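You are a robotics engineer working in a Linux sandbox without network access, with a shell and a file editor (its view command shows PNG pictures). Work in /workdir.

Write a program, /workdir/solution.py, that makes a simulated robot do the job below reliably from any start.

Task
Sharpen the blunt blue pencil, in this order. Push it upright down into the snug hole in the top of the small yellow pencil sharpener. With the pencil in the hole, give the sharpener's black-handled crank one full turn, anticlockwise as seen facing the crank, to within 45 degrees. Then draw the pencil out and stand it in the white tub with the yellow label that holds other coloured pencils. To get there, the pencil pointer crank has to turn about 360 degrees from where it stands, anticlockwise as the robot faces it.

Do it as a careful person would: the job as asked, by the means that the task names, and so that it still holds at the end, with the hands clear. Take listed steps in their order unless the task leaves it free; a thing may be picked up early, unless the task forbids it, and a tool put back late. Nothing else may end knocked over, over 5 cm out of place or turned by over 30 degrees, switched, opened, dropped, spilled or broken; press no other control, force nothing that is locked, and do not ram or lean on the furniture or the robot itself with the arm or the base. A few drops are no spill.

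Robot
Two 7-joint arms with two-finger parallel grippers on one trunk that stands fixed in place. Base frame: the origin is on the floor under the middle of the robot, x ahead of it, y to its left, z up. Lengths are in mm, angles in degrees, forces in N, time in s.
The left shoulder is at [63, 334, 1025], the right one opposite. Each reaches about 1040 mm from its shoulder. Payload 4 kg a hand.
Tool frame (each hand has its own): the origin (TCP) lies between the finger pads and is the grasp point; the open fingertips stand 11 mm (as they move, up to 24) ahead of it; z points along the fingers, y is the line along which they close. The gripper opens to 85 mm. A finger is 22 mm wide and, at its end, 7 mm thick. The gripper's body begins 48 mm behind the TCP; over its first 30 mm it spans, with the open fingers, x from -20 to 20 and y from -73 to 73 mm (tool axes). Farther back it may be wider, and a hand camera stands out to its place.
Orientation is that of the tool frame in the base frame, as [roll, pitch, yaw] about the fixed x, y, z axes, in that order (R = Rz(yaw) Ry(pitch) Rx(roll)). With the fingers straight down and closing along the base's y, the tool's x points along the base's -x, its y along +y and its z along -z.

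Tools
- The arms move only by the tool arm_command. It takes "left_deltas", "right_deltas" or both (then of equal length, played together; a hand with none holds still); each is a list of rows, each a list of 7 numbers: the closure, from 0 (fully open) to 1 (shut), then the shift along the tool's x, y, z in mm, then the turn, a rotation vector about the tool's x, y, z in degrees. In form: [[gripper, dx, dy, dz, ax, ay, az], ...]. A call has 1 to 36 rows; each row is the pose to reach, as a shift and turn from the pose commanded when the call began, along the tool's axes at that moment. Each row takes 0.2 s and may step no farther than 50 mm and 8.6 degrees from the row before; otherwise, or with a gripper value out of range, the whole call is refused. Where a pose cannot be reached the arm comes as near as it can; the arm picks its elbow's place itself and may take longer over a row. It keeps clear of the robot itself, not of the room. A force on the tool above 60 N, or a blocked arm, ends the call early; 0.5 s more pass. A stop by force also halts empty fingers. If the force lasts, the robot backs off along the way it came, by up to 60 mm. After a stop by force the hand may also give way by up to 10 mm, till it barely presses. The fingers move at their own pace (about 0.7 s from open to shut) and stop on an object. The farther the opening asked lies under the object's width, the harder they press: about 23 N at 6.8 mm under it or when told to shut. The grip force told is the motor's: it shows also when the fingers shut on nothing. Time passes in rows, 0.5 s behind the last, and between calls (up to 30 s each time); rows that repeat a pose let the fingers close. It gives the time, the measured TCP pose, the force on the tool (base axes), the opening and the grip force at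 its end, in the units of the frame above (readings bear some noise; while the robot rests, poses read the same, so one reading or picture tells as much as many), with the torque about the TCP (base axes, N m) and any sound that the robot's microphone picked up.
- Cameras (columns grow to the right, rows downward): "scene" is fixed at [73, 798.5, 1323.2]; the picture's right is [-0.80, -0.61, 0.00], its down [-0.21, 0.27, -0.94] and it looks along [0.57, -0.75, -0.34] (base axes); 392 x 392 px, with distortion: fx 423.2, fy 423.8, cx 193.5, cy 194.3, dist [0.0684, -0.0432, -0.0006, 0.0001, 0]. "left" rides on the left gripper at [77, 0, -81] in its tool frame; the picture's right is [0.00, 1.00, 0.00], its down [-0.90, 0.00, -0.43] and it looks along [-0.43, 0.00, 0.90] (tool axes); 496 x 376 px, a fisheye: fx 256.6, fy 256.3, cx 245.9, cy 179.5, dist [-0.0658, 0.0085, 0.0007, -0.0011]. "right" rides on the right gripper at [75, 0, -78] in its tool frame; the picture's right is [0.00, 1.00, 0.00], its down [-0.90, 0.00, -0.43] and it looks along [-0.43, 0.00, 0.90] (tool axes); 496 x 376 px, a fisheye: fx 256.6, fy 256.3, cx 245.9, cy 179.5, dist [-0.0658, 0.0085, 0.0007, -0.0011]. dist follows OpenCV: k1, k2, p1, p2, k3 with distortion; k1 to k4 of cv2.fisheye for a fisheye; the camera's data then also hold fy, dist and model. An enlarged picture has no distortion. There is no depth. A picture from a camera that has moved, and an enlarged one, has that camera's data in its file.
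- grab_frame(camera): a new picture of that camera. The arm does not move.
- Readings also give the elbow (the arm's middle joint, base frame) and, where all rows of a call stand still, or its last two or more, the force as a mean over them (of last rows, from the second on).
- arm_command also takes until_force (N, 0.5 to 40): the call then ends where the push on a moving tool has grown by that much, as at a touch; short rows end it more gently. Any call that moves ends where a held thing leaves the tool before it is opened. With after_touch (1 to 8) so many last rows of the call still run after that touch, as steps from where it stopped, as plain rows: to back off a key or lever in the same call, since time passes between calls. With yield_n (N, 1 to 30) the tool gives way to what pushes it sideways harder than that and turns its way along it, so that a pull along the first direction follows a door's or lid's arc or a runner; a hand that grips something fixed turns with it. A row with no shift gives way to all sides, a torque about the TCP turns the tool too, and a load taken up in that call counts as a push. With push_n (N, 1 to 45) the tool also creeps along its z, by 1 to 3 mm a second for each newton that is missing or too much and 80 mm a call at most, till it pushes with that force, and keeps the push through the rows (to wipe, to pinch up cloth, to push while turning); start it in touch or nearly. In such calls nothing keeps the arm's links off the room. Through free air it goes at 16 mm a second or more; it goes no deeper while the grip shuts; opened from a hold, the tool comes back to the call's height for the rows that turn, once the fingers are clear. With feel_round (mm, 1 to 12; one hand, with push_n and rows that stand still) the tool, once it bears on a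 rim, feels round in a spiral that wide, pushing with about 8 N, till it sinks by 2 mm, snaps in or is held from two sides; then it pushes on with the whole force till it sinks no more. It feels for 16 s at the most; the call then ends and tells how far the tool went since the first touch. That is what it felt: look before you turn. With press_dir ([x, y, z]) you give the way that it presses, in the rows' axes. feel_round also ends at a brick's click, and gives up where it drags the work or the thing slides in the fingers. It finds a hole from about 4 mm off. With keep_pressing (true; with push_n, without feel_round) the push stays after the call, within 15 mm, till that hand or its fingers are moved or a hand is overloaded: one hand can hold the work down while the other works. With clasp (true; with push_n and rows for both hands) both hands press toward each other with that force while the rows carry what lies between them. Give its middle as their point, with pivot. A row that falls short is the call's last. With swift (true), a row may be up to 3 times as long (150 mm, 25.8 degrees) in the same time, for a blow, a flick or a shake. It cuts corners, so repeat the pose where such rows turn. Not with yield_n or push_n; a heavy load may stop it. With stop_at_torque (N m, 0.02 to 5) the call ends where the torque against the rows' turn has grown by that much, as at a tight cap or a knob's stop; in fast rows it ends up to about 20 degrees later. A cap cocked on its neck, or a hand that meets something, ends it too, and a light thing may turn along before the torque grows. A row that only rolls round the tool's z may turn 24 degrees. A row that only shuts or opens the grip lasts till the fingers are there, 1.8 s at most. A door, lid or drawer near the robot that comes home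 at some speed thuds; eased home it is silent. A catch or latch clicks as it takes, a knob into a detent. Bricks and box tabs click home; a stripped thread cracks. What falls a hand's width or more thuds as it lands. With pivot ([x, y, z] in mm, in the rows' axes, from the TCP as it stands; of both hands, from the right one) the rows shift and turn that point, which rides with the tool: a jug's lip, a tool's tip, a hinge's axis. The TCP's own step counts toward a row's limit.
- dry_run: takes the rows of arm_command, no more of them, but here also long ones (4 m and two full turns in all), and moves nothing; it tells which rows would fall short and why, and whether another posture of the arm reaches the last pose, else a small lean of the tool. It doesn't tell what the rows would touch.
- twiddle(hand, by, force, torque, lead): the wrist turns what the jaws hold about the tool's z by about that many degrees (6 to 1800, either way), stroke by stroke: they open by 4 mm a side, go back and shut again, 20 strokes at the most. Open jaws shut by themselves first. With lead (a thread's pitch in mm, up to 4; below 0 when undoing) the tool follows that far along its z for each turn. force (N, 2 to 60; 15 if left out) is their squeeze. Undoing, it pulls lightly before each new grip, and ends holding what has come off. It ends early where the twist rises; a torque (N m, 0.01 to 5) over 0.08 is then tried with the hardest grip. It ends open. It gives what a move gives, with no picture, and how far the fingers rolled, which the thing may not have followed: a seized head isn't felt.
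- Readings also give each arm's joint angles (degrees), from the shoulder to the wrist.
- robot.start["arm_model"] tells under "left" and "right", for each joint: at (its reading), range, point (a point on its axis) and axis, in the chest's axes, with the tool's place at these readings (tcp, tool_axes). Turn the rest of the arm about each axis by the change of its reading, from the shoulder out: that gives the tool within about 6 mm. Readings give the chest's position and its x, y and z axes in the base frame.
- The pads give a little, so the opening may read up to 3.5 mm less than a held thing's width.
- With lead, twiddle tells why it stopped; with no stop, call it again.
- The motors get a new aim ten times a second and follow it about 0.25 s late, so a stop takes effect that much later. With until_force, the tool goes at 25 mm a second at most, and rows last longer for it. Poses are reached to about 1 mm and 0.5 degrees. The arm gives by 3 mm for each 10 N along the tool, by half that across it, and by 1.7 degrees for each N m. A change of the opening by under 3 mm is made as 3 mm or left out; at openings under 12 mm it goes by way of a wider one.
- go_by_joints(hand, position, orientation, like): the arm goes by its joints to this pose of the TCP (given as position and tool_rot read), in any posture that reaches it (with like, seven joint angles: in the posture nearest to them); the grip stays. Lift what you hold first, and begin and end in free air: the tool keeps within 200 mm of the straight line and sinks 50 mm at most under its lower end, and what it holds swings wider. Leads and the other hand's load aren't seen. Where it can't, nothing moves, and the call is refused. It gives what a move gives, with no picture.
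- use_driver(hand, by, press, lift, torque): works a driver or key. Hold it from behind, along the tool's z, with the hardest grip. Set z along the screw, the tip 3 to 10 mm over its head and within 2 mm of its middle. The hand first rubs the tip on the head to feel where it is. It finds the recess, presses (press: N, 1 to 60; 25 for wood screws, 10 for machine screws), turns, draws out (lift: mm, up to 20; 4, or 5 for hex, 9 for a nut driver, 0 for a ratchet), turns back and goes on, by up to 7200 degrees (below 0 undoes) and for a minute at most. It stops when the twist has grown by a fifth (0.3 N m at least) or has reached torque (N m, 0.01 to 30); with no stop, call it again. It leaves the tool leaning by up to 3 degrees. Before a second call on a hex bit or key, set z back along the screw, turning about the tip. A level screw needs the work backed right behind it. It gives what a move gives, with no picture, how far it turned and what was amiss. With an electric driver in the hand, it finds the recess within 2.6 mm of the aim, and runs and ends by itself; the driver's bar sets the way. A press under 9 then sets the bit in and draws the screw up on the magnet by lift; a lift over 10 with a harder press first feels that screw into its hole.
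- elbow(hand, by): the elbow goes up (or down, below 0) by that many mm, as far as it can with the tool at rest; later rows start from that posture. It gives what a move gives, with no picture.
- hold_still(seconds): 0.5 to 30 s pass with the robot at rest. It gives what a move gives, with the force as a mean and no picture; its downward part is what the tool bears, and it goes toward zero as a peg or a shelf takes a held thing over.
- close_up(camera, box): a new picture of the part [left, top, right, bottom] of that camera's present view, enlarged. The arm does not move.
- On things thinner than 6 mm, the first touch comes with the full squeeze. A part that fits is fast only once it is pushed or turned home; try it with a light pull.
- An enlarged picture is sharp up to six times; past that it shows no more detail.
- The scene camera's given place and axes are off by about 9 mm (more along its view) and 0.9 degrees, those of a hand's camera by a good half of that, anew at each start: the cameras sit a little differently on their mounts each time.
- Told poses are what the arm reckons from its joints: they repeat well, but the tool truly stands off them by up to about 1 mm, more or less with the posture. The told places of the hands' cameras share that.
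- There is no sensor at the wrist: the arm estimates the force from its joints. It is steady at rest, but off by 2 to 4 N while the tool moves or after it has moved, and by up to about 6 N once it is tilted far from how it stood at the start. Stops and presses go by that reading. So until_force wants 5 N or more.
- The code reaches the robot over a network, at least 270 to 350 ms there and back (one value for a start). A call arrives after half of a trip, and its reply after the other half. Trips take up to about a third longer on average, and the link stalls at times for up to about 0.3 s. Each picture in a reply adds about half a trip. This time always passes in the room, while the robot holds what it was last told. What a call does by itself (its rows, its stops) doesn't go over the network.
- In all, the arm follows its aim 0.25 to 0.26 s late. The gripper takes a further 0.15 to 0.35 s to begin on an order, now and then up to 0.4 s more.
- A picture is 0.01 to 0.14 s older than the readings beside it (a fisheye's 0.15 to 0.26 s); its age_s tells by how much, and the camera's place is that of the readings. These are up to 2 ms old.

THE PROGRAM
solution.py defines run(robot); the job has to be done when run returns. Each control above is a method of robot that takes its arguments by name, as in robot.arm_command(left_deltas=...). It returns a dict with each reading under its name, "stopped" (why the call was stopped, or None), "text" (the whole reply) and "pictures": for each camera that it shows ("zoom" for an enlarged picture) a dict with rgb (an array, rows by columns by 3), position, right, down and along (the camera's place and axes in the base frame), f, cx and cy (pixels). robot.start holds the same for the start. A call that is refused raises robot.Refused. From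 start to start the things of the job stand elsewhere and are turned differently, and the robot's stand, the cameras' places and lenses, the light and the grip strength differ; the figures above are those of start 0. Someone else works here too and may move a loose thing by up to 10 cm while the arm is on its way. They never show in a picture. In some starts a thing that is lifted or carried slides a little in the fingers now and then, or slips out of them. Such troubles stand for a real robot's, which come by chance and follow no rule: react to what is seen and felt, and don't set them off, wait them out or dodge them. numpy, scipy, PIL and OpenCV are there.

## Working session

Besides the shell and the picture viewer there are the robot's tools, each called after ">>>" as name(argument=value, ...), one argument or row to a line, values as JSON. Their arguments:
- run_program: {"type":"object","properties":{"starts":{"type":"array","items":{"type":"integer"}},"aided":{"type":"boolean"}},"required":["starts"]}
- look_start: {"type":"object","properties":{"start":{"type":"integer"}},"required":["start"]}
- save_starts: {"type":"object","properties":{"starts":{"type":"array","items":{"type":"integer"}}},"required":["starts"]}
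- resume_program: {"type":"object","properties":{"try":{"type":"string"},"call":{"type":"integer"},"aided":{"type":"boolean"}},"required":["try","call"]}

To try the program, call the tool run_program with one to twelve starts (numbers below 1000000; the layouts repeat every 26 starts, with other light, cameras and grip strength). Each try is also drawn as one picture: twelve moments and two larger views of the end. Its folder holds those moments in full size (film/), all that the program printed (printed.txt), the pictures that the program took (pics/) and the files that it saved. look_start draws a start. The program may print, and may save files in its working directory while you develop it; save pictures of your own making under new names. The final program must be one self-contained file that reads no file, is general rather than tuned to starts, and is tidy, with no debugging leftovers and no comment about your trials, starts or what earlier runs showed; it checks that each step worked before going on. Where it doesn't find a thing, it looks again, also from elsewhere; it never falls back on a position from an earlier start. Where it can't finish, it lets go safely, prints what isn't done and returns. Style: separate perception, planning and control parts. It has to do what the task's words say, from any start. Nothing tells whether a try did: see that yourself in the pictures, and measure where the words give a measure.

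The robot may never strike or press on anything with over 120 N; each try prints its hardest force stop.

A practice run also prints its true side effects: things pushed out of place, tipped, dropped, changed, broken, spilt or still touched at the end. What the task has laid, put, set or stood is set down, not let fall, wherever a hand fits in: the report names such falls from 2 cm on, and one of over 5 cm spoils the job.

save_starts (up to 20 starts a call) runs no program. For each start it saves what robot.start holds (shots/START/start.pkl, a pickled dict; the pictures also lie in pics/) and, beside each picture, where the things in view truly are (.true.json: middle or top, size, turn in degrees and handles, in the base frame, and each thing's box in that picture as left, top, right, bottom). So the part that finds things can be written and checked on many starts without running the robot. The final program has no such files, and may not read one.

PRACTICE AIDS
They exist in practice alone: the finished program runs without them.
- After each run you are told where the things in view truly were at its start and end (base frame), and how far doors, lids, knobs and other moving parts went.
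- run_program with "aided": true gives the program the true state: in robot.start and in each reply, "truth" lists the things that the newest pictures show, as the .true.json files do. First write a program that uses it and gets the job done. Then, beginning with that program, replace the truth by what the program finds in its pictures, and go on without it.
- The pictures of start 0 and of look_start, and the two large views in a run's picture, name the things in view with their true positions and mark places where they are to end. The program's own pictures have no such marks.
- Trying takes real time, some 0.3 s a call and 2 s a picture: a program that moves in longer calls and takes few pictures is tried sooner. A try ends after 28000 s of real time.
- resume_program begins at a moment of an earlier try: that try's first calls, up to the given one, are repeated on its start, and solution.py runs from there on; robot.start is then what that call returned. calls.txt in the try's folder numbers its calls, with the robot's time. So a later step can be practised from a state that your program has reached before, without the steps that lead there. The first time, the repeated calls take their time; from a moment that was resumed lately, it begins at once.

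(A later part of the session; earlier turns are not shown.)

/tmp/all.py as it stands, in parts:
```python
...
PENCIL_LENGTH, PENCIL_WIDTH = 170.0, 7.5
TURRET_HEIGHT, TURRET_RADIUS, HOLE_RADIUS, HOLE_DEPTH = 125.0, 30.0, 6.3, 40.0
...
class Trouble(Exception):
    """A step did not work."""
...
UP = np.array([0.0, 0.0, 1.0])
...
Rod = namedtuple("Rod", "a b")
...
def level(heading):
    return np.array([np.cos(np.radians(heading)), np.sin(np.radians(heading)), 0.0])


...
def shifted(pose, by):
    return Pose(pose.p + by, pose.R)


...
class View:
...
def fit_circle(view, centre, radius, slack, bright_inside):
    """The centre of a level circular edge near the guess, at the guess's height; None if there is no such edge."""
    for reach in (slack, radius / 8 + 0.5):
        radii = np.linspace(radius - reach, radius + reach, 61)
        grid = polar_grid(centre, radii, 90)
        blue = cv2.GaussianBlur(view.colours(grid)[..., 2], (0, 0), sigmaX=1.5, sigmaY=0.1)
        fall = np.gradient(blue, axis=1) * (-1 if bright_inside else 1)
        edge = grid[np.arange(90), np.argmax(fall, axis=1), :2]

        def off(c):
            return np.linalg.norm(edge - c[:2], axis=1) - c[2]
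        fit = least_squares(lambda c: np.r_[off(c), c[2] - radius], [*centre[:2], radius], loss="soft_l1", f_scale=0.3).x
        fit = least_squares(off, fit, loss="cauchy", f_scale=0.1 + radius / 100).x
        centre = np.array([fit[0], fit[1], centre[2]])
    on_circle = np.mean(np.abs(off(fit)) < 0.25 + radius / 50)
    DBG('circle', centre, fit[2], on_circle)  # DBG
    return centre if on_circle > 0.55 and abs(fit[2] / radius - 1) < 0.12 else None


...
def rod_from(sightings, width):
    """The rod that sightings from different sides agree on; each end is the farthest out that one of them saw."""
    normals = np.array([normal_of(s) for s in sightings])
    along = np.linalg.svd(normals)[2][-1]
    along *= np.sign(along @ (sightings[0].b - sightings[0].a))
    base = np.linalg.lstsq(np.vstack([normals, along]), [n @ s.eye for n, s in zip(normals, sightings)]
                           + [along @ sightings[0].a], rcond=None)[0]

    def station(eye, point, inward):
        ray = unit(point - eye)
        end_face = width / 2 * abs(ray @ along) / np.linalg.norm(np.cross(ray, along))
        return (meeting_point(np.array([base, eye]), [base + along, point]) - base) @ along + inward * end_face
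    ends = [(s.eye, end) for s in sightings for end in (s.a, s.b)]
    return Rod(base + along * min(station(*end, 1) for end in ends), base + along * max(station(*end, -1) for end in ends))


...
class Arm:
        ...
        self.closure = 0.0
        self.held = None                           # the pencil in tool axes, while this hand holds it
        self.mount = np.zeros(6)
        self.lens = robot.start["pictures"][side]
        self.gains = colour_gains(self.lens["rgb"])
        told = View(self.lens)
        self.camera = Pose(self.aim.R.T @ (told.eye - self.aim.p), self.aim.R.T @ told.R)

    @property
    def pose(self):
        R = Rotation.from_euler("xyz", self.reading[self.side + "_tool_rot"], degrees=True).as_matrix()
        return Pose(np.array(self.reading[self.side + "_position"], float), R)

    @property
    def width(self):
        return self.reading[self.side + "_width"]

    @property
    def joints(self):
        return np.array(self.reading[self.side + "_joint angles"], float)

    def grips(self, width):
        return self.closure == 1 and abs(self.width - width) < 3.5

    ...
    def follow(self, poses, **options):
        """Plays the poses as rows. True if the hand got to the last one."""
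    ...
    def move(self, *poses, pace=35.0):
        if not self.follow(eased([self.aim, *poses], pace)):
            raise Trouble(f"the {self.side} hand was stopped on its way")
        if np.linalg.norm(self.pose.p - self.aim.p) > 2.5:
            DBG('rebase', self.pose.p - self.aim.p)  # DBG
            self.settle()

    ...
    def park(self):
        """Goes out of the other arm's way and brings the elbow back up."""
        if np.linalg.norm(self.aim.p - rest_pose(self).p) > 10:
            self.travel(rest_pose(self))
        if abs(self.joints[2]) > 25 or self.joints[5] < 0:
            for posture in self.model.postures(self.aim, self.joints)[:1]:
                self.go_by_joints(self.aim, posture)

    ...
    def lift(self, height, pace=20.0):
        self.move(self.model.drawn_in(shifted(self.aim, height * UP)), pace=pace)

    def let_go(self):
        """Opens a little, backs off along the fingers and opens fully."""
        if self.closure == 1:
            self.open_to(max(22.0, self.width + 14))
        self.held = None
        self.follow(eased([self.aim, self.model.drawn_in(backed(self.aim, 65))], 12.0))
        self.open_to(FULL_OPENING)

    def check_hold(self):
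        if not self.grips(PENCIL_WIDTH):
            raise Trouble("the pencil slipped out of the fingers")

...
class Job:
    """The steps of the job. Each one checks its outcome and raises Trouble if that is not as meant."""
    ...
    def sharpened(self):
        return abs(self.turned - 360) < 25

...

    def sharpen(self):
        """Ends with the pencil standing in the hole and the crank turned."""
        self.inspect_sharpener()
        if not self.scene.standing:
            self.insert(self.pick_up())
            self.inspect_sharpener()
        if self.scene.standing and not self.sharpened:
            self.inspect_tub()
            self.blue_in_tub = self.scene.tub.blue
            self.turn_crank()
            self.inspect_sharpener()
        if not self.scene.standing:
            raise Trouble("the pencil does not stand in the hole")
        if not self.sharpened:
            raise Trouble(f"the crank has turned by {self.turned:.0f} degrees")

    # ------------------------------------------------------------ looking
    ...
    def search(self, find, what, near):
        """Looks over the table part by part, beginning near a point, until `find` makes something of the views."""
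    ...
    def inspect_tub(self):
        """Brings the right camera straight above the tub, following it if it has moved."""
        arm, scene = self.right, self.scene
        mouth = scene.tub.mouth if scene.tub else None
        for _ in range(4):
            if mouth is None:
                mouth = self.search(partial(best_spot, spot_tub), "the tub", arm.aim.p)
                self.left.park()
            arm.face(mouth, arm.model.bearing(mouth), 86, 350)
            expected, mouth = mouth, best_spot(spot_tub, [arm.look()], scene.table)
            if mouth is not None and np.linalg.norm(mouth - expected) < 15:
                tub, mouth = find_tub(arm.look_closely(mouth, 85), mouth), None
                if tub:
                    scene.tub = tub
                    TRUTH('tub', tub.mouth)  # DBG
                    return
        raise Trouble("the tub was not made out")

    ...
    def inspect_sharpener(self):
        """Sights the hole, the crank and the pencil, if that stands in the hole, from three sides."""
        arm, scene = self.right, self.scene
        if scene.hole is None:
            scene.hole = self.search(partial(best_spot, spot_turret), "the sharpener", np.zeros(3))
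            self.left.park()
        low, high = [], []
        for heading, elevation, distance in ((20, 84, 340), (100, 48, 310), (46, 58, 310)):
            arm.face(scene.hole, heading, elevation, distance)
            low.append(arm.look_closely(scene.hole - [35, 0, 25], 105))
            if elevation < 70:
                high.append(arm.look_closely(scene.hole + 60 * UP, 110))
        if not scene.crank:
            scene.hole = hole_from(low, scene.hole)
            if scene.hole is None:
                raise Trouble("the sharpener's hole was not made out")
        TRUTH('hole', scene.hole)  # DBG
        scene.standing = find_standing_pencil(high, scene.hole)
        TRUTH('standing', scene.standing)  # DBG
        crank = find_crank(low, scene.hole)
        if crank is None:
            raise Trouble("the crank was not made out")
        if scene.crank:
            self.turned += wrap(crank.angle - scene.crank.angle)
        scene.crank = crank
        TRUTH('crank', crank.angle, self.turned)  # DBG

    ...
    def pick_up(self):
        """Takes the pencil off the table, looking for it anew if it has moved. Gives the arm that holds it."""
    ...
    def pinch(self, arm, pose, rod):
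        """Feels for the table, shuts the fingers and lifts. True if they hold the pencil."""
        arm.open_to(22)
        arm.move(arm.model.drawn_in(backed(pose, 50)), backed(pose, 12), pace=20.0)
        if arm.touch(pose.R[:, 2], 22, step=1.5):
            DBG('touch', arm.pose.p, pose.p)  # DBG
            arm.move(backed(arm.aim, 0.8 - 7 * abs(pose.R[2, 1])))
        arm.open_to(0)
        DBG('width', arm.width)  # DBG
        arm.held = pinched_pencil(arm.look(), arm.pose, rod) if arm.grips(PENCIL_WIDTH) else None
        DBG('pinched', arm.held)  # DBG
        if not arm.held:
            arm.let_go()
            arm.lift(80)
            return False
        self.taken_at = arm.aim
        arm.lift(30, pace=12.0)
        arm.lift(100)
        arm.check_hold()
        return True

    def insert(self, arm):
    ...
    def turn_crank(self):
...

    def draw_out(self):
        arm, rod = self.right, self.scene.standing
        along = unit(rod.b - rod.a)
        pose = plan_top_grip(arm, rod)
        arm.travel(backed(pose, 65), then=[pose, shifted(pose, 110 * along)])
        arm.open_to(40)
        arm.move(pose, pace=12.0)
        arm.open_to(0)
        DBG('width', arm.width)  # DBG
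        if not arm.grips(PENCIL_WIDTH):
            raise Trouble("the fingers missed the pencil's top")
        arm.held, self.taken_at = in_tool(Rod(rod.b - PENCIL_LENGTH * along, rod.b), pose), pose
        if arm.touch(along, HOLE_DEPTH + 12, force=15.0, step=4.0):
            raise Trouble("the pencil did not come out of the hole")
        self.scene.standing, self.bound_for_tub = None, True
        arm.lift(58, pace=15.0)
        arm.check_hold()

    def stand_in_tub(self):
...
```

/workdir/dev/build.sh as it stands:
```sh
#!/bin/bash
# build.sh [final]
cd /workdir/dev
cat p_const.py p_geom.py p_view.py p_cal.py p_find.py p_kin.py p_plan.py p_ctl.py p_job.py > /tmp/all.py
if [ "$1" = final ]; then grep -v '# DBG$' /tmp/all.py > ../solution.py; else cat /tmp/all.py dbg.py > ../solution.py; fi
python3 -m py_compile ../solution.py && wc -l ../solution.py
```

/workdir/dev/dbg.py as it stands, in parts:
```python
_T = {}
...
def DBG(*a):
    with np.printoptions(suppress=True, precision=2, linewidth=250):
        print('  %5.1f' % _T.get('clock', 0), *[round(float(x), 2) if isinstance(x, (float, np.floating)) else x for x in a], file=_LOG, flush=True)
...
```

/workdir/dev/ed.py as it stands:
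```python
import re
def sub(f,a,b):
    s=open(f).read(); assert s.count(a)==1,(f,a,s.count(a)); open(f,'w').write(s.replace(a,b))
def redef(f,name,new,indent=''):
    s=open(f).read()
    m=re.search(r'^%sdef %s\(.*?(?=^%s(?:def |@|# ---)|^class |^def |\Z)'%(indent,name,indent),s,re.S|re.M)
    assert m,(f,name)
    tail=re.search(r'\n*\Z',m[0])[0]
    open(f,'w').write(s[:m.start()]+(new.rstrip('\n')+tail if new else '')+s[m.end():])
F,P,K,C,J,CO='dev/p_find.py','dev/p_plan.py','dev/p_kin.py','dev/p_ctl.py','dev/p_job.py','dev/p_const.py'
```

```bash
cd /workdir && cat dev/p_kin.py dev/p_plan.py; cat solution.py; sed -n 85,110p runs/021_start14/calls.txt
```

```text
# ---------------------------------------------------------------- planning

class Kinematics:
    """One arm's joint model, to tell which poses it reaches and in what posture."""

    def __init__(self, start, side):
        model = start["arm_model"][side]
        origin, axes = np.array(start["chest position"]), np.array(start["chest axes"])
        self.at = np.array(model["at"])
        self.axes = unit(np.array(model["axis"]) @ axes)
        self.points = origin + np.array(model["point"]) @ axes
        self.low, self.high = np.array(model["range"]).T
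        self.tool = Pose(origin + np.array(model["tcp"]) @ axes,
                         Rotation.from_matrix((np.array(model["tool_axes"]) @ axes).T).as_matrix())
        self.shoulder = self.points[1]
        self.wrist_to_tcp = np.linalg.norm(self.tool.p - self.points[5])
        self.span = np.linalg.norm(self.points[3] - self.shoulder) + np.linalg.norm(self.points[5] - self.points[3])

    def forward(self, joints):
        """The tool's pose and its Jacobian (mm and radians per radian)."""
        steps = Rotation.from_rotvec(self.axes * np.radians(joints - self.at)[:, None]).as_matrix()
        R, t, axes, points = np.eye(3), np.zeros(3), [], []
        for step, axis, point in zip(steps, self.axes, self.points):
            axes.append(R @ axis)
            points.append(R @ point + t)
            R, t = R @ step, t + R @ (point - step @ point)
        pose = Pose(R @ self.tool.p + t, R @ self.tool.R)
        return pose, np.hstack([np.cross(axes, pose.p - np.array(points)), axes]).T

    def spare_reach(self, pose):
        return self.span - np.linalg.norm(pose.p - self.wrist_to_tcp * pose.R[:, 2] - self.shoulder)

    def suits(self, pose):
        """Whether the arm is neither stretched out nor folded up."""
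        return 8 < self.spare_reach(pose) < 0.54 * self.span

    def drawn_in(self, pose):
        """The pose, moved level toward the shoulder until it is in reach."""
        for _ in range(100):
            if self.spare_reach(pose) > 15:
                break
            pose = shifted(pose, -3 * level(self.bearing(pose.p)))
        return pose

    def bearing(self, point):
        return heading_of(point - self.shoulder)

    def solve(self, pose, seed):
        """Joint angles for the pose, near the seed and with the elbow up; None if there are none."""
        joints, scale = np.array(seed, float), np.repeat([1 / 300, 1.0], 3)
        for k in range(60):
            now, jacobian = self.forward(joints)
            error = scale * np.r_[pose.p - now.p, Rotation.from_matrix(pose.R @ now.R.T).as_rotvec()]
            if k > 8 and np.linalg.norm(error) < 0.004:
                return joints
            J = jacobian * scale[:, None]
            inverse = J.T @ np.linalg.inv(J @ J.T + 0.002 * np.eye(6))
            wish = np.zeros(7)
            wish[2] = -0.4 * np.radians(joints[2]) * (k < 25)
            step = np.degrees(inverse @ (error - J @ wish) + wish)
            joints = np.clip(joints + step / max(1.0, np.abs(step).max() / 25), self.low + 4, self.high - 4)
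        return None

    def postures(self, pose, now):
        """The postures for a pose; first those that keep off the joints' ends and ask little motion."""
        swing = wrap(self.bearing(backed(pose, self.wrist_to_tcp).p) - self.bearing(self.points[5]))
        first = self.at[0] + np.sign(self.axes[0][2]) * swing
        seeds = [now] + [[first, 40, 0, 80, 0, pitch, roll] for pitch in (60, -60) for roll in (-120, 0, 120)]
        found = [q for q in (self.solve(pose, seed) for seed in seeds) if q is not None]

        def cost(q):
            cramped = np.maximum(0, 40 - np.minimum(q - self.low, self.high - q))[[4, 6]].sum()
            return np.abs(q - now).sum() + 8 * cramped + 4 * abs(q[2]) + 10 * max(0, -q[1]) + 300 * (q[5] < 0)
        found.sort(key=cost)
        return [q for k, q in enumerate(found) if all(np.abs(q - better).max() > 60 for better in found[:k])]


Solid = namedtuple("Solid", "a b radius")          # a cylinder with flat ends
Station = namedtuple("Station", "angle pose gripped")


class Scene:
    """What is known of the things on the table."""

    def __init__(self):
        self.table = self.hole = self.crank = self.tub = None
        self.standing = None                       # the pencil, while it stands in the hole

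    def solids(self, but=()):
        found = {}
        if self.hole is not None:
            foot = self.hole - TURRET_HEIGHT * UP
            found["sharpener"] = [Solid(foot, self.hole, TURRET_RADIUS),
                                  Solid(foot, foot + BODY_HEIGHT * UP, BODY_RADIUS)]
        if self.crank:
            ends = [handle_point(self.crank, self.crank.angle, out) for out in HANDLE_SPAN]
            found["handle"] = [Solid(*ends, HANDLE_WIDTH / 2)]
        if self.standing:
            found["pencil"] = [Solid(*self.standing, PENCIL_WIDTH / 2)]
        if self.tub:
            mouth = self.tub.mouth
            found["tub"] = [Solid(mouth - TUB_HEIGHT * UP, mouth, TUB_RADIUS)]
            found["tub"] += [Solid(mouth + 48 * level(h), mouth + 62 * level(h) + 60 * UP, 3) for h in self.tub.taken]
        return [solid for name, solids in found.items() if name not in but for solid in solids]

    def clearance(self, poses, width, but=(), held=None):
        """The least distance of the hand at these poses, and of a pencil it holds, from the table and the things."""
        outline = np.vstack([hand_outline(width), *(np.linspace(*held, 18) if held else [])])
        points = np.vstack([pose.p + outline @ pose.R.T for pose in poses])
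        least = 100.0 if "table" in but or self.table is None else min(100.0, points[:, 2].min() - self.table)
        for a, b, radius in self.solids(but):
            length, along = np.linalg.norm(b - a), unit(b - a)
            station = (points - a) @ along
            aside = np.sqrt(np.maximum(((points - a) ** 2).sum(axis=1) - station ** 2, 0)) - radius
            beyond = abs(station - length / 2) - length / 2
            gaps = np.hypot(np.maximum(aside, 0), np.maximum(beyond, 0)) + np.minimum(np.maximum(aside, beyond), 0)
            least = min(least, gaps.min())
        return least


@lru_cache
def hand_outline(width):
    """Points on the outside of the fingers, the hand and its camera, in tool axes."""
    half, knuckle = width / 2, max(width / 2 + 30, 58)
    stations = [FINGERTIP, -13, -30, -48, -78, -90, -250]
    sizes = [(11, half + 7), (11, half + 10), (14, half + 28), (20, knuckle), (22, knuckle), (42, 45), (42, 42)]
    points = list(product((50, 75, 100), (-25, 0, 25), (-62, -85, -110)))
    for z in [*np.arange(FINGERTIP, -100, -8), *range(-110, -250, -20)]:
        x, y = (np.interp(-z, -np.array(stations), size) for size in zip(*sizes))
        points += product((-x, 0, x), np.linspace(-y, y, 7) if z < -30 else (-y, -half, half, y), [z])
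    return np.array(points)


def cheapest(options, what):
    """The plan with the least cost, of (cost, plan) pairs."""
    if not options:
        raise Trouble(f"no clear way was found {what}")
    DBG('plan', what, len(options), min(o[0] for o in options))  # DBG
    return min(options, key=lambda option: option[0])[1]


def survey_poses(arm):
    """High poses over this arm's side of the table, with the camera turned differently in each."""
    side = arm.outward
    return [Pose(np.array([x, side * y, z], float), hand_axes(side * heading, tilt, side * roll))
            for x, y, z, heading, tilt, roll in ((540, 260, 1080, 0, 0, 180), (580, 240, 1080, 0, 15, 90),
                                                 (620, 340, 1040, -45, 45, 0), (620, 220, 1060, 0, 25, 0))]


def search_poses(arm, near):
    """Poses that show this arm's side of the table from above, part by part, beginning near a point."""
    places = [np.array([500.0 + 180 * (k % 2), arm.outward * (90 * k - 30), 1130]) for k in range(7)]
    places.sort(key=lambda place: np.linalg.norm(place - near))
    return [Pose(place, hand_axes(arm.model.bearing(place) * 0.7, 32)) for place in places]


def rest_pose(arm):
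    return Pose(np.array([520.0, arm.outward * 380, 1130.0]), hand_axes(0, 25))


def plan_view(arm, scene, target, heading, elevation, distance):
    """A pose from which the camera looks at the target about as asked."""
    dip = np.degrees(np.arcsin(-arm.camera.R[0, 2]))
    for aside, steeper, farther in sorted(product((0, 8, -8, 16, -16), (0, 6, 12, -6, -12), (0, 30, 60)),
                                          key=lambda c: abs(c[0]) + abs(c[1]) + c[2] / 5):
        R = hand_axes(heading + aside, 90 - elevation - steeper + dip)
        pose = Pose(target - R @ ((distance + farther) * arm.camera.R[:, 2] + arm.camera.p), R)
        if arm.model.suits(pose) and scene.clearance([pose], FULL_OPENING) > 30:
            return pose
    raise Trouble("no place was found to look from")


def pinch_pose(scene, rod, grip, pitch, roll, lean):
    """The fingertips astride the pencil at `grip` from its tip, pitched toward the tip, and just off the table."""
    along = unit(rod.b - rod.a)
    heading = heading_of(along)
    R = turn(along, lean) @ turn_between(level(heading), along) @ hand_axes(heading, -pitch, roll)
    pose = backed(Pose(rod.a + grip * along, R), PINCH)
    lowest = pose.p[2] + FINGERTIP * R[2, 2] - 11 * (abs(R[2, 0]) + abs(R[2, 1]))
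    return shifted(pose, max(0.0, scene.table + 1 - lowest) * UP)


def plan_pick(arms, scene, rod):
    """The arm and pose to pinch the loose pencil, and the pencil from tip to top. Its first end is the better tip."""
    choices = product(arms, (0, 1), (92, 110, 128, 146), (0, 15, 30, 45), (0, 180), range(-15, 16, 5))
    options = []
    for arm, reverse, grip, pitch, roll, lean in choices:
        pencil = Rod(*rod[::-1]) if reverse else rod
        pose = pinch_pose(scene, pencil, grip, pitch, roll, lean)
        sight = unit(max(in_tool(pencil, pose), key=lambda end: end[0]) - arm.camera.p) @ arm.camera.R
        spare = min(arm.model.spare_reach(backed(pose, by)) for by in (12, -10))
        if -sight[1] > np.sin(np.radians(36)) or spare < 8:
            continue
        twist = abs(wrap(heading_of(np.cross(UP, pose.R[:, 1])) - arm.model.bearing(pose.p)))
        beyond = (pose.p + hand_outline(22) @ pose.R.T)[:, 0].max() - scene.hole[0] - 140
        cost = (40 * reverse + 30 * (arm.side == "right") + 2 * abs(lean) + pitch / 2 + grip / 10 + 10 * (roll == 0)
                + max(0, twist - 130) + max(0, beyond) / 2 + max(0, 25 - spare) / 2)
        options.append((cost, arm, pose, pencil))
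    options.sort(key=lambda option: option[0])
    for needed, (_, arm, pose, pencil) in product((8, 1), options):
        swept = [shifted(backed(pose, back), rise * UP) for back in (0, 50) for rise in (0, 35, 70, 105)]
        if scene.clearance(swept, 22, but=["table"]) > needed and insertions(arm, scene, in_tool(pencil, pose)):
            DBG('pick', arm.side, _, pose.p, pose.R[:, 2], pose.R[:, 0], in_tool(pencil, pose))  # DBG
            return arm, pose, pencil
    raise Trouble("no clear way was found to pick up the pencil")


def upright_at(foot, held, R):
    """The pose, turned as little as may be from R, that holds the pencil upright with its lower end at the foot."""
    R = turn_between(R @ unit(held.b - held.a), UP) @ R
    return Pose(foot - R @ held.a, R)


def insertions(arm, scene, held):
    """The tool axes with which the hand can bring the pencil down into the hole from its own side, with their costs."""
    options, roll = [], 0 if held.b[0] > held.a[0] else 180
    for heading in range(30, 101, 8):
        poses = [upright_at(scene.hole + rise * UP, held, hand_axes(-arm.outward * heading, 90, roll))
                 for rise in (30, -HOLE_DEPTH)]
        poses.append(backed(poses[-1], 70))
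        room = scene.clearance(poses, 30)
        if room > 4 and all(map(arm.model.suits, poses)):
            options.append((abs(heading - 62) / 4 - min(room, 20), poses[0].R))
    return options


def crank_stations(crank, sweep, roll, tilt, out):
    """The hand's way round, with the hand rolled about the crank's axis by a fixed angle.

    Across the top and the bottom, loose fingers push the handle. Along the sides they have to grip it, and as it
    rolls on a pad there, the hand goes farther than the handle does.
    """
    rolling = np.arange(45, 151, 5)
    heights = CRANK_RADIUS * np.cos(np.radians(rolling)) + HANDLE_WIDTH / 2 * np.radians(rolling.mean() - rolling)
    spin = turn(crank.axis, roll)
    R, stations = spin @ hand_axes(heading_of(-crank.axis), tilt), []
    for angle in crank.angle + np.linspace(0, sweep, int(abs(sweep) / 5) + 2):
        phase = np.sign(sweep) * (angle - roll)
        height = np.interp(phase, np.r_[rolling, rolling + 180], np.r_[heights, -heights], period=360)
        offset = CRANK_RADIUS * np.sin(np.radians(angle - roll)) * np.cross(crank.axis, UP) + height * UP
        pose = backed(Pose(crank.hub + out * crank.axis + spin @ offset, R), 5)
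        stations.append(Station(angle, pose, 45 <= phase % 180 <= 141))
    return stations


def plan_cranking(arms, scene, sweep):
    """The arm and the stations that take the handle round by the sweep."""
    options = []
    for arm, roll, tilt, out in product(arms, (0, 15, -15, 30, -30), (50, 40), (90, 102)):
        stations = crank_stations(scene.crank, sweep, roll, tilt, out)
        poses = [station.pose for station in stations[::3]]
        if not all(map(arm.model.suits, poses + [backed(poses[0], 60)])):
            continue
        room = scene.clearance(poses, LOOSE_GRIP, but=["handle"])
        if room > 2:
            cost = (50 - tilt) / 10 + abs(roll) / 10 + (out - 90) / 10 + 4 * (arm.side == "left") - min(room, 14)
            options.append((cost, (arm, stations)))
    return cheapest(options, "to turn the crank")


def plan_top_grip(arm, rod):
    """The pose that takes the standing pencil just under its top, from aslant above."""
    along = unit(rod.b - rod.a)
    R = turn_between(UP, along) @ hand_axes(arm.model.bearing(rod.b), 30)
    return backed(Pose(rod.b - 15 * along, R), 9)


def plan_standing(arm, scene, held):
    """The upright pose with the pencil's foot on the tub's floor, and the turn that leans it toward free rim."""
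    tub, options = scene.tub, []
    floor, bearing = tub.mouth - (TUB_HEIGHT - TUB_FLOOR) * UP, arm.model.bearing(tub.mouth)
    for heading, aside in product(range(0, 360, 6), (0, 35, -35, 70, -70)):
        free = np.abs(wrap(tub.taken - heading)).min()
        if free < 30:
            continue
        foot, lean = floor + 5 * level(heading), turn(level(heading + 90), 20)
        upright = upright_at(foot, held, hand_axes(bearing + aside, 30))
        leaning = swung(upright, lean, foot)
        poses = [upright, between(upright, leaning, 0.5), leaning, backed(leaning, 50)]
        if not all(map(arm.model.suits, poses + [shifted(upright, 190 * UP)])):
            continue
        room = scene.clearance(poses, 22)
        if room > 3:
            away = max(0, abs(wrap(heading - bearing - 180)) - 60)
            options.append((away / 4 + abs(aside) / 15 - min(free, 55) / 2 - 2 * min(room, 12), (upright, lean)))
    return cheapest(options, "to stand the pencil in the tub")


def carrying_bow(scene, start, goal):
    """How far to bow a way so that what is carried stays well over the table, as far in as the sharpener."""
    return np.clip(scene.hole[0] + 30 - (start.p[0] + goal.p[0]) / 2, 0, np.linalg.norm(goal.p - start.p) / 4)


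def routes(model, start, joints, goal, posture, bow):
    """Ways from one pose to another, bowed away from the robot: a flat one, higher ones, and that of the joints."""
    shares = np.linspace(0, 1, 13)[1:-1]
    by_joints = [model.forward(joints + t * (posture - joints))[0] for t in shares]
    for bulge in np.array([(bow, 0, rise) for rise in (0, 60, 130)]):
        yield [model.drawn_in(Pose(between(start, goal, t).p + np.sin(np.pi * t) ** 0.5 * bulge, pose.R))
               for t, pose in zip(shares, by_joints)] + [goal]
    yield by_joints + [goal]


def eased(poses, pace):
    """Rows along the poses that start and end gently, at most `pace` mm apart."""
    lengths = [max(np.linalg.norm(b.p - a.p) / pace, angle_of(a.R.T @ b.R) / min(8.0, pace / 3), 1e-6)
               for a, b in zip(poses, poses[1:])]
    marks = np.r_[0, np.cumsum(lengths)]
    count = int(np.ceil(marks[-1])) + 3
    speed = np.minimum(np.minimum(np.arange(1, count + 1), np.arange(count, 0, -1)), 4)
    rows = []
    for s in np.cumsum(speed) / speed.sum() * marks[-1]:
        k = min(np.searchsorted(marks, s), len(lengths)) - 1
        rows.append(between(poses[k], poses[k + 1], (s - marks[k]) / lengths[k]))
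    return rows + [poses[-1]]


def run(robot):
    robot.hold_still(seconds=2)
85 149.7 s arm_command
86 150.1 s dry_run
87 151.9 s arm_command
88 152.2 s close_up
89 152.7 s dry_run
90 155.7 s arm_command
91 156.0 s close_up
92 163.5 s arm_command
93 164.8 s hold_still
94 166.1 s hold_still
95 167.5 s arm_command
96 170.3 s arm_command
97 172.3 s arm_command
98 173.6 s hold_still
99 173.9 s dry_run
100 179.5 s arm_command
101 179.9 s dry_run
102 183.5 s arm_command
103 183.8 s dry_run
104 186.2 s arm_command
105 186.5 s grab_frame
106 187.4 s close_up
107 187.9 s dry_run
108 191.1 s arm_command
109 191.4 s close_up
110 191.9 s dry_run
```

>>> resume_program(
  try="021_start14",
  call=104,
)

```text
start 14: the program ran to its end; ended at 189 s after 1 calls; force stops 0; side effects: none; picture: runs/022_start14/film.png
truly, at the start (base frame, mm): blunt pencil middle [700.0, 335.0, 783.0], turned 180.0 degrees; pencil pointer hole top [620.0, 0.0, 865.0], turned 180.0 degrees; pencil pointer crank middle [548.0, 0.0, 887.0], turned to 0.0 degrees (shut 0.0, open 360.0); colored pencil middle [664.0, -217.0, 868.0], turned 168.0 degrees; colored pencil middle [627.0, -290.0, 863.0], turned -42.0 degrees
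truly, at the end (base frame, mm): blunt pencil middle [621.0, -8.0, 950.0], turned -33.0 degrees; pencil pointer hole top [620.0, 0.0, 865.0], turned 180.0 degrees; pencil pointer crank middle [548.0, 0.0, 887.0], turned to 0.0 degrees (shut 0.0, open 360.0); table pencils top [655.0, -259.0, 784.0], turned -12.0 degrees; colored pencil middle [627.0, -290.0, 863.0], turned -42.0 degrees; colored pencil middle [664.0, -217.0, 868.0], turned 168.0 degrees; colored pencil middle [668.0, -299.0, 861.0], turned 18.0 degrees; colored pencil middle [686.0, -287.0, 863.0], turned 48.0 degrees; pencil tub middle [655.0, -259.0, 838.0], turned -12.0 degrees; eyelet press lever middle [824.0, -61.0, 1026.0], turned to -0.0 degrees (shut 0.0, open 65.0); eyelet press ram middle [860.0, -80.0, 914.0], slid to -0.0 (shut 0.0, open 20.0); finished tray middle [820.0, -350.0, 802.0], turned 180.0 degrees
truly, parts that move: pencil pointer crank turns from 0 (shut) to 360 (open) degrees: 0 at the start, 0 to 0 on the way, 0 at the end; eyelet press lever turns from 0 (shut) to 65 (open) degrees: -0 at the start, -0 to -0 on the way, -0 at the end; eyelet press ram slides from 0 (shut) to 20 (open) mm: -0 at the start, -0 to -0 on the way, -0 at the end; seal embosser lever turns from 0 (shut) to 65 (open) degrees: -0 at the start, -0 to -0 on the way, -0 at the end
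```

```bash
cd /workdir && ls runs | tail -30 | tr '\n' ' '; echo; grep -h " pick " runs/01[5-8]_*/dbg.txt runs/021_*/dbg.txt | awk '{print $3}' | sort | uniq -c
python3 - <<'E'
import re,glob,numpy as np
tops=[];deps=[]
for f in sorted(glob.glob('runs/01[5-8]_*/dbg.txt')+glob.glob('runs/021_*/dbg.txt')):
    hole=None
    for l in open(f):
        m=re.search(r'HOLE \[([^\]]*)\]',l)
        if m: hole=np.array(m[1].split(),float)
        m=re.search(r'STANDING Rod\(a=array\(\[([^\]]*)\]\), b=array\(\[([^\]]*)\]',l)
        if m:
            b=np.array(m[2].split(','),float); tops.append(b[2]-hole[2])
        m=re.search(r'DEPTH ([-\d.]+)',l)
        if m: deps.append(float(m[1]))
print(len(tops),np.round(np.percentile(tops,[0,5,50,95,100]),1))
print(np.round(sorted(deps),1))
E
cat dev/hook_drop.py
```

```text
016_start14 016_start15 016_start17 017_start13 017_start16 017_start19 017_start20 018_start21 018_start22 018_start23 018_start25 018_start26 018_start27 018_start28 018_start29 018_start30 018_start31 018_start32 018_start33 019_start29 020_start29 021_start10 021_start14 021_start20 021_start22 021_start26 021_start27 021_start28 021_start30 022_start14 
     35 left
      5 right
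48 [128.3 128.3 129.4 130.9 170.1]
[38.4 38.9 39.4 39.6 39.7 39.7 39.8 39.9 40.  40.  40.1 40.1 40.2 40.3
 40.5 40.5 40.6 40.6 40.6 40.9 40.9 41.  41.1 41.1 41.2 41.8]

_move = Arm.move
def _drop(self, *poses, pace=35.0):
    if self.side == 'right' and self.held and len(poses) > 5 and not _T.get('fired'):
        _T['fired'] = True
        f = np.random.default_rng(int(self.lens['rgb'].sum())).uniform(0.05, 0.95)
        rows = eased([self.aim, *poses], pace)
        self.follow(rows[:max(1, int(f * len(rows)))]); self.open_to(30); self.open_to(0)
        self.look(); TRUTH('DROPPED', f, self.pose.p)
        raise Trouble('test drop')
    _move(self, *poses, pace=pace)
Arm.move = _drop
```

```bash
cd /workdir && python3 - <<'E'
import re,glob,numpy as np
for f in sorted(glob.glob('runs/01[5-8]_*/dbg.txt')+glob.glob('runs/021_*/dbg.txt')):
    hole=None
    for l in open(f):
        m=re.search(r'HOLE \[([^\]]*)\]',l)
        if m: hole=np.array(m[1].split(),float)
        m=re.search(r'STANDING Rod\(a=array\(\[([^\]]*)\]\), b=array\(\[([^\]]*)\]',l)
        if m:
            b=np.array(m[2].split(','),float)
            if b[2]-hole[2]>130.5: print(f,round(b[2]-hole[2],1),l[:260].strip())
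E
grep -l " pick right" runs/0*/dbg.txt
```

```text
runs/021_start10/dbg.txt 131.0 222.5 STANDING Rod(a=array([669.65, -50.9 , 913.15]), b=array([ 669.55,  -51.13, 1036.9 ])) | true {'centre': [669.0, -50.0, 950.0], 'tilt': 0, 'foot_top_z': [865.0, 1035.0]}
runs/021_start10/dbg.txt 131.5 289.5 STANDING Rod(a=array([669.52, -50.97, 913.19]), b=array([ 669.41,  -51.14, 1037.4 ])) | true {'centre': [669.0, -50.0, 950.0], 'tilt': 0, 'foot_top_z': [865.0, 1035.0]}
runs/021_start10/dbg.txt 130.8 451.3 STANDING Rod(a=array([668.78, -51.87, 914.  ]), b=array([ 668.76,  -51.98, 1036.73])) | true {'centre': [668.0, -51.0, 950.0], 'tilt': 0, 'foot_top_z': [865.0, 1035.0]}
runs/021_start20/dbg.txt 170.1 319.5 STANDING Rod(a=array([681.2 ,  35.88, 920.69]), b=array([ 680.8 ,   35.79, 1075.51])) | true {'centre': [679.0, 35.0, 990.0], 'tilt': 0, 'foot_top_z': [905.0, 1075.0]}
runs/021_start26/dbg.txt 130.5 186.4 STANDING Rod(a=array([669.38,  -1.98, 913.52]), b=array([ 669.56,   -2.16, 1035.5 ])) | true {'centre': [670.0, -1.0, 950.0], 'tilt': 0, 'foot_top_z': [865.0, 1035.0]}
runs/021_start10/dbg.txt
runs/021_start14/dbg.txt
runs/021_start22/dbg.txt
runs/021_start27/dbg.txt
runs/021_start28/dbg.txt
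```

```bash
cd /workdir && python3 - <<'E'
exec(open('dev/ed.py').read())
sub(J,'''    @property
    def pencil_is_in_tub(self):''','''    @property
    def inserted(self):
        """Whether the pencil stands in the sharpener: all the way down, if it is yet to be sharpened."""
        rod = self.scene.standing
        return bool(rod) and (self.sharpened or rod.b[2] - self.scene.hole[2] < PENCIL_LENGTH - HOLE_DEPTH + 10)

    @property
    def pencil_is_in_tub(self):''')
redef(J,'sharpen','''    def sharpen(self):
        """Ends with the pencil standing in the hole and the crank turned."""
        self.inspect_sharpener()
        if not self.inserted:
            self.insert(self.draw_out() if self.scene.standing else self.pick_up())
            self.inspect_sharpener()
        if self.inserted and not self.sharpened:
            self.inspect_tub()
            self.blue_in_tub = self.scene.tub.blue
            self.turn_crank()
            self.inspect_sharpener()
        if not self.inserted:
            raise Trouble("the pencil does not stand in the hole")
        if not self.sharpened:
            raise Trouble(f"the crank has turned by {self.turned:.0f} degrees")
''','    ')
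sub(J,'''                mouth = self.search(partial(best_spot, spot_tub), "the tub", arm.aim.p)
                self.left.park()
''','''                mouth = self.search(partial(best_spot, spot_tub), "the tub", arm.aim.p)
            self.left.park()
''')
sub(J,'''"the sharpener", np.zeros(3))
            self.left.park()
''','''"the sharpener", np.zeros(3))
        self.left.park()
''')
sub(J,'''        arm.let_go()
        if arm is self.left:
            arm.park()
''','''        arm.let_go()
''')
sub(J,'''    def draw_out(self):
''','''    def draw_out(self):
        """Takes the standing pencil by its top and lifts it clear. Gives the arm that holds it."""
''')
sub(J,'''self.scene.standing, self.bound_for_tub = None, True
        arm.lift(58, pace=15.0)
        arm.check_hold()
''','''self.scene.standing, self.bound_for_tub = None, self.sharpened
        arm.lift(58, pace=15.0)
        arm.check_hold()
        return arm
''')
sub(F,'''        fit = least_squares(lambda c: np.r_[off(c), c[2] - radius], [*centre[:2], radius], loss="soft_l1", f_scale=0.3).x
''','''        fit = np.array([*centre[:2], radius])
        fit = least_squares(lambda c: np.r_[off(c), c[2] - radius], fit, loss="soft_l1", f_scale=0.3).x
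''')
sub(F,'''    return Rod(base + along * min(station(*end, 1) for end in ends), base + along * max(station(*end, -1) for end in ends))
''','''    low, high = min(station(*end, 1) for end in ends), max(station(*end, -1) for end in ends)
    return Rod(base + low * along, base + high * along)
''')
E
cat > dev/hook_top.py <<'E'

_push = Job.push_home
def _on_top(self, arm, height):
    if not _T.get('fired_top'):
        _T['fired_top'] = True
        h = np.random.default_rng(int(arm.lens['rgb'].sum())).uniform(0, 360)
        arm.move(shifted(arm.aim, 15 * level(h)), pace=6.0)
        arm.move(shifted(arm.aim, -(height - 0.8) * UP), pace=3.0)
        arm.follow([arm.aim] * 3)
        DBG('ON TOP', h)
        return True
    return _push(self, arm, height)
Job.push_home = _on_top
_stand = Job.stand_in_tub
def _off(self):
    if not _T.get('fired_tub'):
        _T['fired_tub'] = True
        g = np.random.default_rng(int(self.right.lens['rgb'].sum()))
        d = g.uniform(20, 100) * level(g.uniform(0, 360))
        self.scene.tub = self.scene.tub._replace(mouth=self.scene.tub.mouth + d)
        DBG('TUB SHIFTED', d)
    _stand(self)
Job.stand_in_tub = _off
E
dev/build.sh && cat dev/hook_top.py >> solution.py; grep -v 'DBG$' /tmp/all.py | awk 'length>120'; cat show.sh
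```

```text
1368 ../solution.py
#!/bin/bash
# show.sh dir [pattern]
grep -v "circle\| rod \| spot \| tub \[\|rough\|crank \[\| plan " $(find $1 -name dbg.txt) | sed -e "s/array//g; s/stopped in row.*as far along as the tool got/touch/; s/'//g" | cut -c1-210
```

>>> run_program(
  starts=[1,4,9,12],
  aided=true,
)

```text
start 1: the program ran to its end; ended at 509 s after 279 calls; force stops 0; side effects: none; picture: runs/023_start1/film.png
truly, at the start (base frame, mm): blunt pencil middle [700.0, 335.0, 783.0], turned 180.0 degrees; pencil pointer hole top [620.0, 0.0, 865.0], turned 180.0 degrees; pencil pointer crank middle [548.0, 0.0, 887.0], turned to 0.0 degrees (shut 0.0, open 360.0); table pencils top [583.0, -476.0, 784.0], turned -6.0 degrees
truly, at the end (base frame, mm): blunt pencil middle [551.0, -461.0, 864.0], turned -50.0 degrees; pencil pointer hole top [620.0, 0.0, 865.0], turned 180.0 degrees; pencil pointer crank middle [548.0, 0.0, 887.0], turned to 359.8 degrees (shut 0.0, open 360.0); table pencils top [582.0, -477.0, 784.0], turned -6.0 degrees; colored pencil middle [587.0, -434.0, 868.0], turned 174.0 degrees; colored pencil middle [558.0, -511.0, 863.0], turned -36.0 degrees; colored pencil middle [616.0, -502.0, 863.0], turned 54.0 degrees; colored pencil middle [599.0, -515.0, 861.0], turned 24.0 degrees; pencil tub middle [582.0, -477.0, 838.0], turned -6.0 degrees
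truly, parts that move: pencil pointer crank turns from 0 (shut) to 360 (open) degrees: 0 at the start, -0.3 to 359.8 on the way, 359.8 at the end; eyelet press lever turns from 0 (shut) to 65 (open) degrees: -0 at the start, -0 to -0 on the way, -0 at the end; eyelet press ram slides from 0 (shut) to 20 (open) mm: -0 at the start, -0 to -0 on the way, -0 at the end; seal embosser lever turns from 0 (shut) to 65 (open) degrees: -0 at the start, -0 to -0 on the way, -0 at the end
Trouble: the pencil does not stand in the hole
Trouble: the tub is not where it was
The pencil is sharpened and stands in the tub.

start 4: the program ran to its end; ended at 1149 s after 635 calls; force stops 0; side effects: none; picture: runs/023_start4/film.png
truly, at the start (base frame, mm): blunt pencil middle [750.0, 335.0, 783.0], turned 180.0 degrees; pencil pointer hole top [670.0, 0.0, 865.0], turned 180.0 degrees; pencil pointer crank middle [598.0, 0.0, 887.0], turned to 0.0 degrees (shut 0.0, open 360.0); table pencils top [698.0, -492.0, 784.0], turned -101.0 degrees
truly, at the end (base frame, mm): blunt pencil middle [597.0, -364.0, 783.0], turned 104.0 degrees; pencil pointer hole top [670.0, 0.0, 865.0], turned 180.0 degrees; pencil pointer crank middle [598.0, -1.0, 887.0], turned to 358.8 degrees (shut 0.0, open 360.0); colored pencil middle [656.0, -469.0, 863.0], turned -133.0 degrees; colored pencil middle [647.0, -510.0, 861.0], turned -73.0 degrees; colored pencil middle [658.0, -528.0, 863.0], turned -42.0 degrees; colored pencil middle [729.0, -507.0, 868.0], turned 77.0 degrees; pencil tub middle [687.0, -498.0, 838.0], turned -103.0 degrees
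truly, parts that move: pencil pointer crank turns from 0 (shut) to 360 (open) degrees: 0 at the start, -1.2 to 358.8 on the way, 358.8 at the end; eyelet press lever turns from 0 (shut) to 65 (open) degrees: -0 at the start, -0 to -0 on the way, -0 at the end; eyelet press ram slides from 0 (shut) to 20 (open) mm: -0 at the start, -0 to -0 on the way, -0 at the end; seal embosser lever turns from 0 (shut) to 65 (open) degrees: -0 at the start, -0 to -0 on the way, -0 at the end; seal embosser ram slides from 0 (shut) to 12 (open) mm: -0 at the start, -0 to -0 on the way, -0 at the end
Trouble: the pencil does not stand in the hole
Trouble: the right hand was stopped on its way
Trouble: the right hand was stopped on its way
Trouble: the right hand was stopped on its way
Trouble: the right hand was stopped on its way
Trouble: the right hand was stopped on its way
Trouble: the right hand was stopped on its way
Trouble: the right hand was stopped on its way
Not done: standing the pencil in the tub.

start 9: the program ran to its end; ended at 507 s after 287 calls; force stops 0; side effects: none; picture: runs/023_start9/film.png
truly, at the start (base frame, mm): blunt pencil middle [700.0, 335.0, 783.0], turned -180.0 degrees; pencil pointer hole top [620.0, 0.0, 865.0], turned -180.0 degrees; pencil pointer crank middle [548.0, 0.0, 887.0], turned to 0.0 degrees (shut 0.0, open 360.0); table pencils top [535.0, -297.0, 784.0], turned 6.0 degrees; colored pencil middle [530.0, -254.0, 868.0], turned -174.0 degrees; colored pencil middle [518.0, -335.0, 863.0], turned -24.0 degrees; colored pencil middle [573.0, -314.0, 863.0], turned 66.0 degrees; colored pencil middle [559.0, -330.0, 861.0], turned 36.0 degrees; pencil tub middle [535.0, -297.0, 838.0], turned 6.0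 degrees; eyelet press lever middle [824.0, -61.0, 1026.0], turned to -0.0 degrees (shut 0.0, open 65.0)
truly, at the end (base frame, mm): blunt pencil middle [501.0, -288.0, 864.0], turned -106.0 degrees; pencil pointer hole top [620.0, 0.0, 865.0], turned -180.0 degrees; pencil pointer crank middle [548.0, 0.0, 887.0], turned to 359.4 degrees (shut 0.0, open 360.0); table pencils top [535.0, -298.0, 784.0], turned 6.0 degrees; colored pencil middle [518.0, -336.0, 863.0], turned -24.0 degrees; colored pencil middle [560.0, -331.0, 861.0], turned 36.0 degrees; colored pencil middle [573.0, -315.0, 863.0], turned 66.0 degrees; colored pencil middle [530.0, -255.0, 868.0], turned -174.0 degrees; pencil tub middle [535.0, -298.0, 838.0], turned 6.0 degrees
truly, parts that move: pencil pointer crank turns from 0 (shut) to 360 (open) degrees: 0 at the start, 0 to 359.4 on the way, 359.4 at the end; eyelet press lever turns from 0 (shut) to 65 (open) degrees: -0 at the start, -0 to -0 on the way, -0 at the end; eyelet press ram slides from 0 (shut) to 20 (open) mm: -0 at the start, -0 to -0 on the way, -0 at the end; seal embosser lever turns from 0 (shut) to 65 (open) degrees: -0 at the start, -0 to -0 on the way, -0 at the end; seal embosser ram slides from 0 (shut) to 12 (open) mm: -0 at the start, -0 to -0 on the way, -0 at the end
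Trouble: the pencil does not stand in the hole
Trouble: the tub is not where it was
The pencil is sharpened and stands in the tub.

start 12: the program ran to its end; ended at 423 s after 237 calls; force stops 0; side effects: none; picture: runs/023_start12/film.png
truly, at the start (base frame, mm): blunt pencil middle [700.0, 285.0, 783.0], turned 180.0 degrees; pencil pointer hole top [620.0, -50.0, 865.0], turned 180.0 degrees; pencil pointer crank middle [548.0, -50.0, 887.0], turned to 0.0 degrees (shut 0.0, open 360.0); table pencils top [553.0, -364.0, 784.0], turned -71.0 degrees; colored pencil middle [512.0, -357.0, 863.0], turned -101.0 degrees
truly, at the end (base frame, mm): blunt pencil middle [541.0, -332.0, 864.0], turned -3.0 degrees; pencil pointer hole top [620.0, -50.0, 865.0], turned 180.0 degrees; pencil pointer crank middle [548.0, -52.0, 887.0], turned to 356.7 degrees (shut 0.0, open 360.0); table pencils top [552.0, -366.0, 784.0], turned -70.0 degrees; colored pencil middle [511.0, -358.0, 863.0], turned -101.0 degrees; colored pencil middle [545.0, -407.0, 863.0], turned -10.0 degrees; colored pencil middle [525.0, -397.0, 861.0], turned -41.0 degrees; colored pencil middle [593.0, -351.0, 868.0], turned 109.0 degrees; pencil tub middle [552.0, -366.0, 838.0], turned -70.0 degrees; eyelet press lever middle [824.0, -111.0, 1026.0], turned to -0.0 degrees (shut 0.0, open 65.0)
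truly, parts that move: pencil pointer crank turns from 0 (shut) to 360 (open) degrees: 0 at the start, -2.9 to 356.7 on the way, 356.7 at the end; eyelet press lever turns from 0 (shut) to 65 (open) degrees: -0 at the start, -0 to -0 on the way, -0 at the end; eyelet press ram slides from 0 (shut) to 20 (open) mm: -0 at the start, -0 to -0 on the way, -0 at the end; seal embosser lever turns from 0 (shut) to 65 (open) degrees: -0 at the start, -0 to -0 on the way, -0 at the end
Trouble: the pencil does not stand in the hole
Trouble: the tub is not where it was
The pencil is sharpened and stands in the tub.
```

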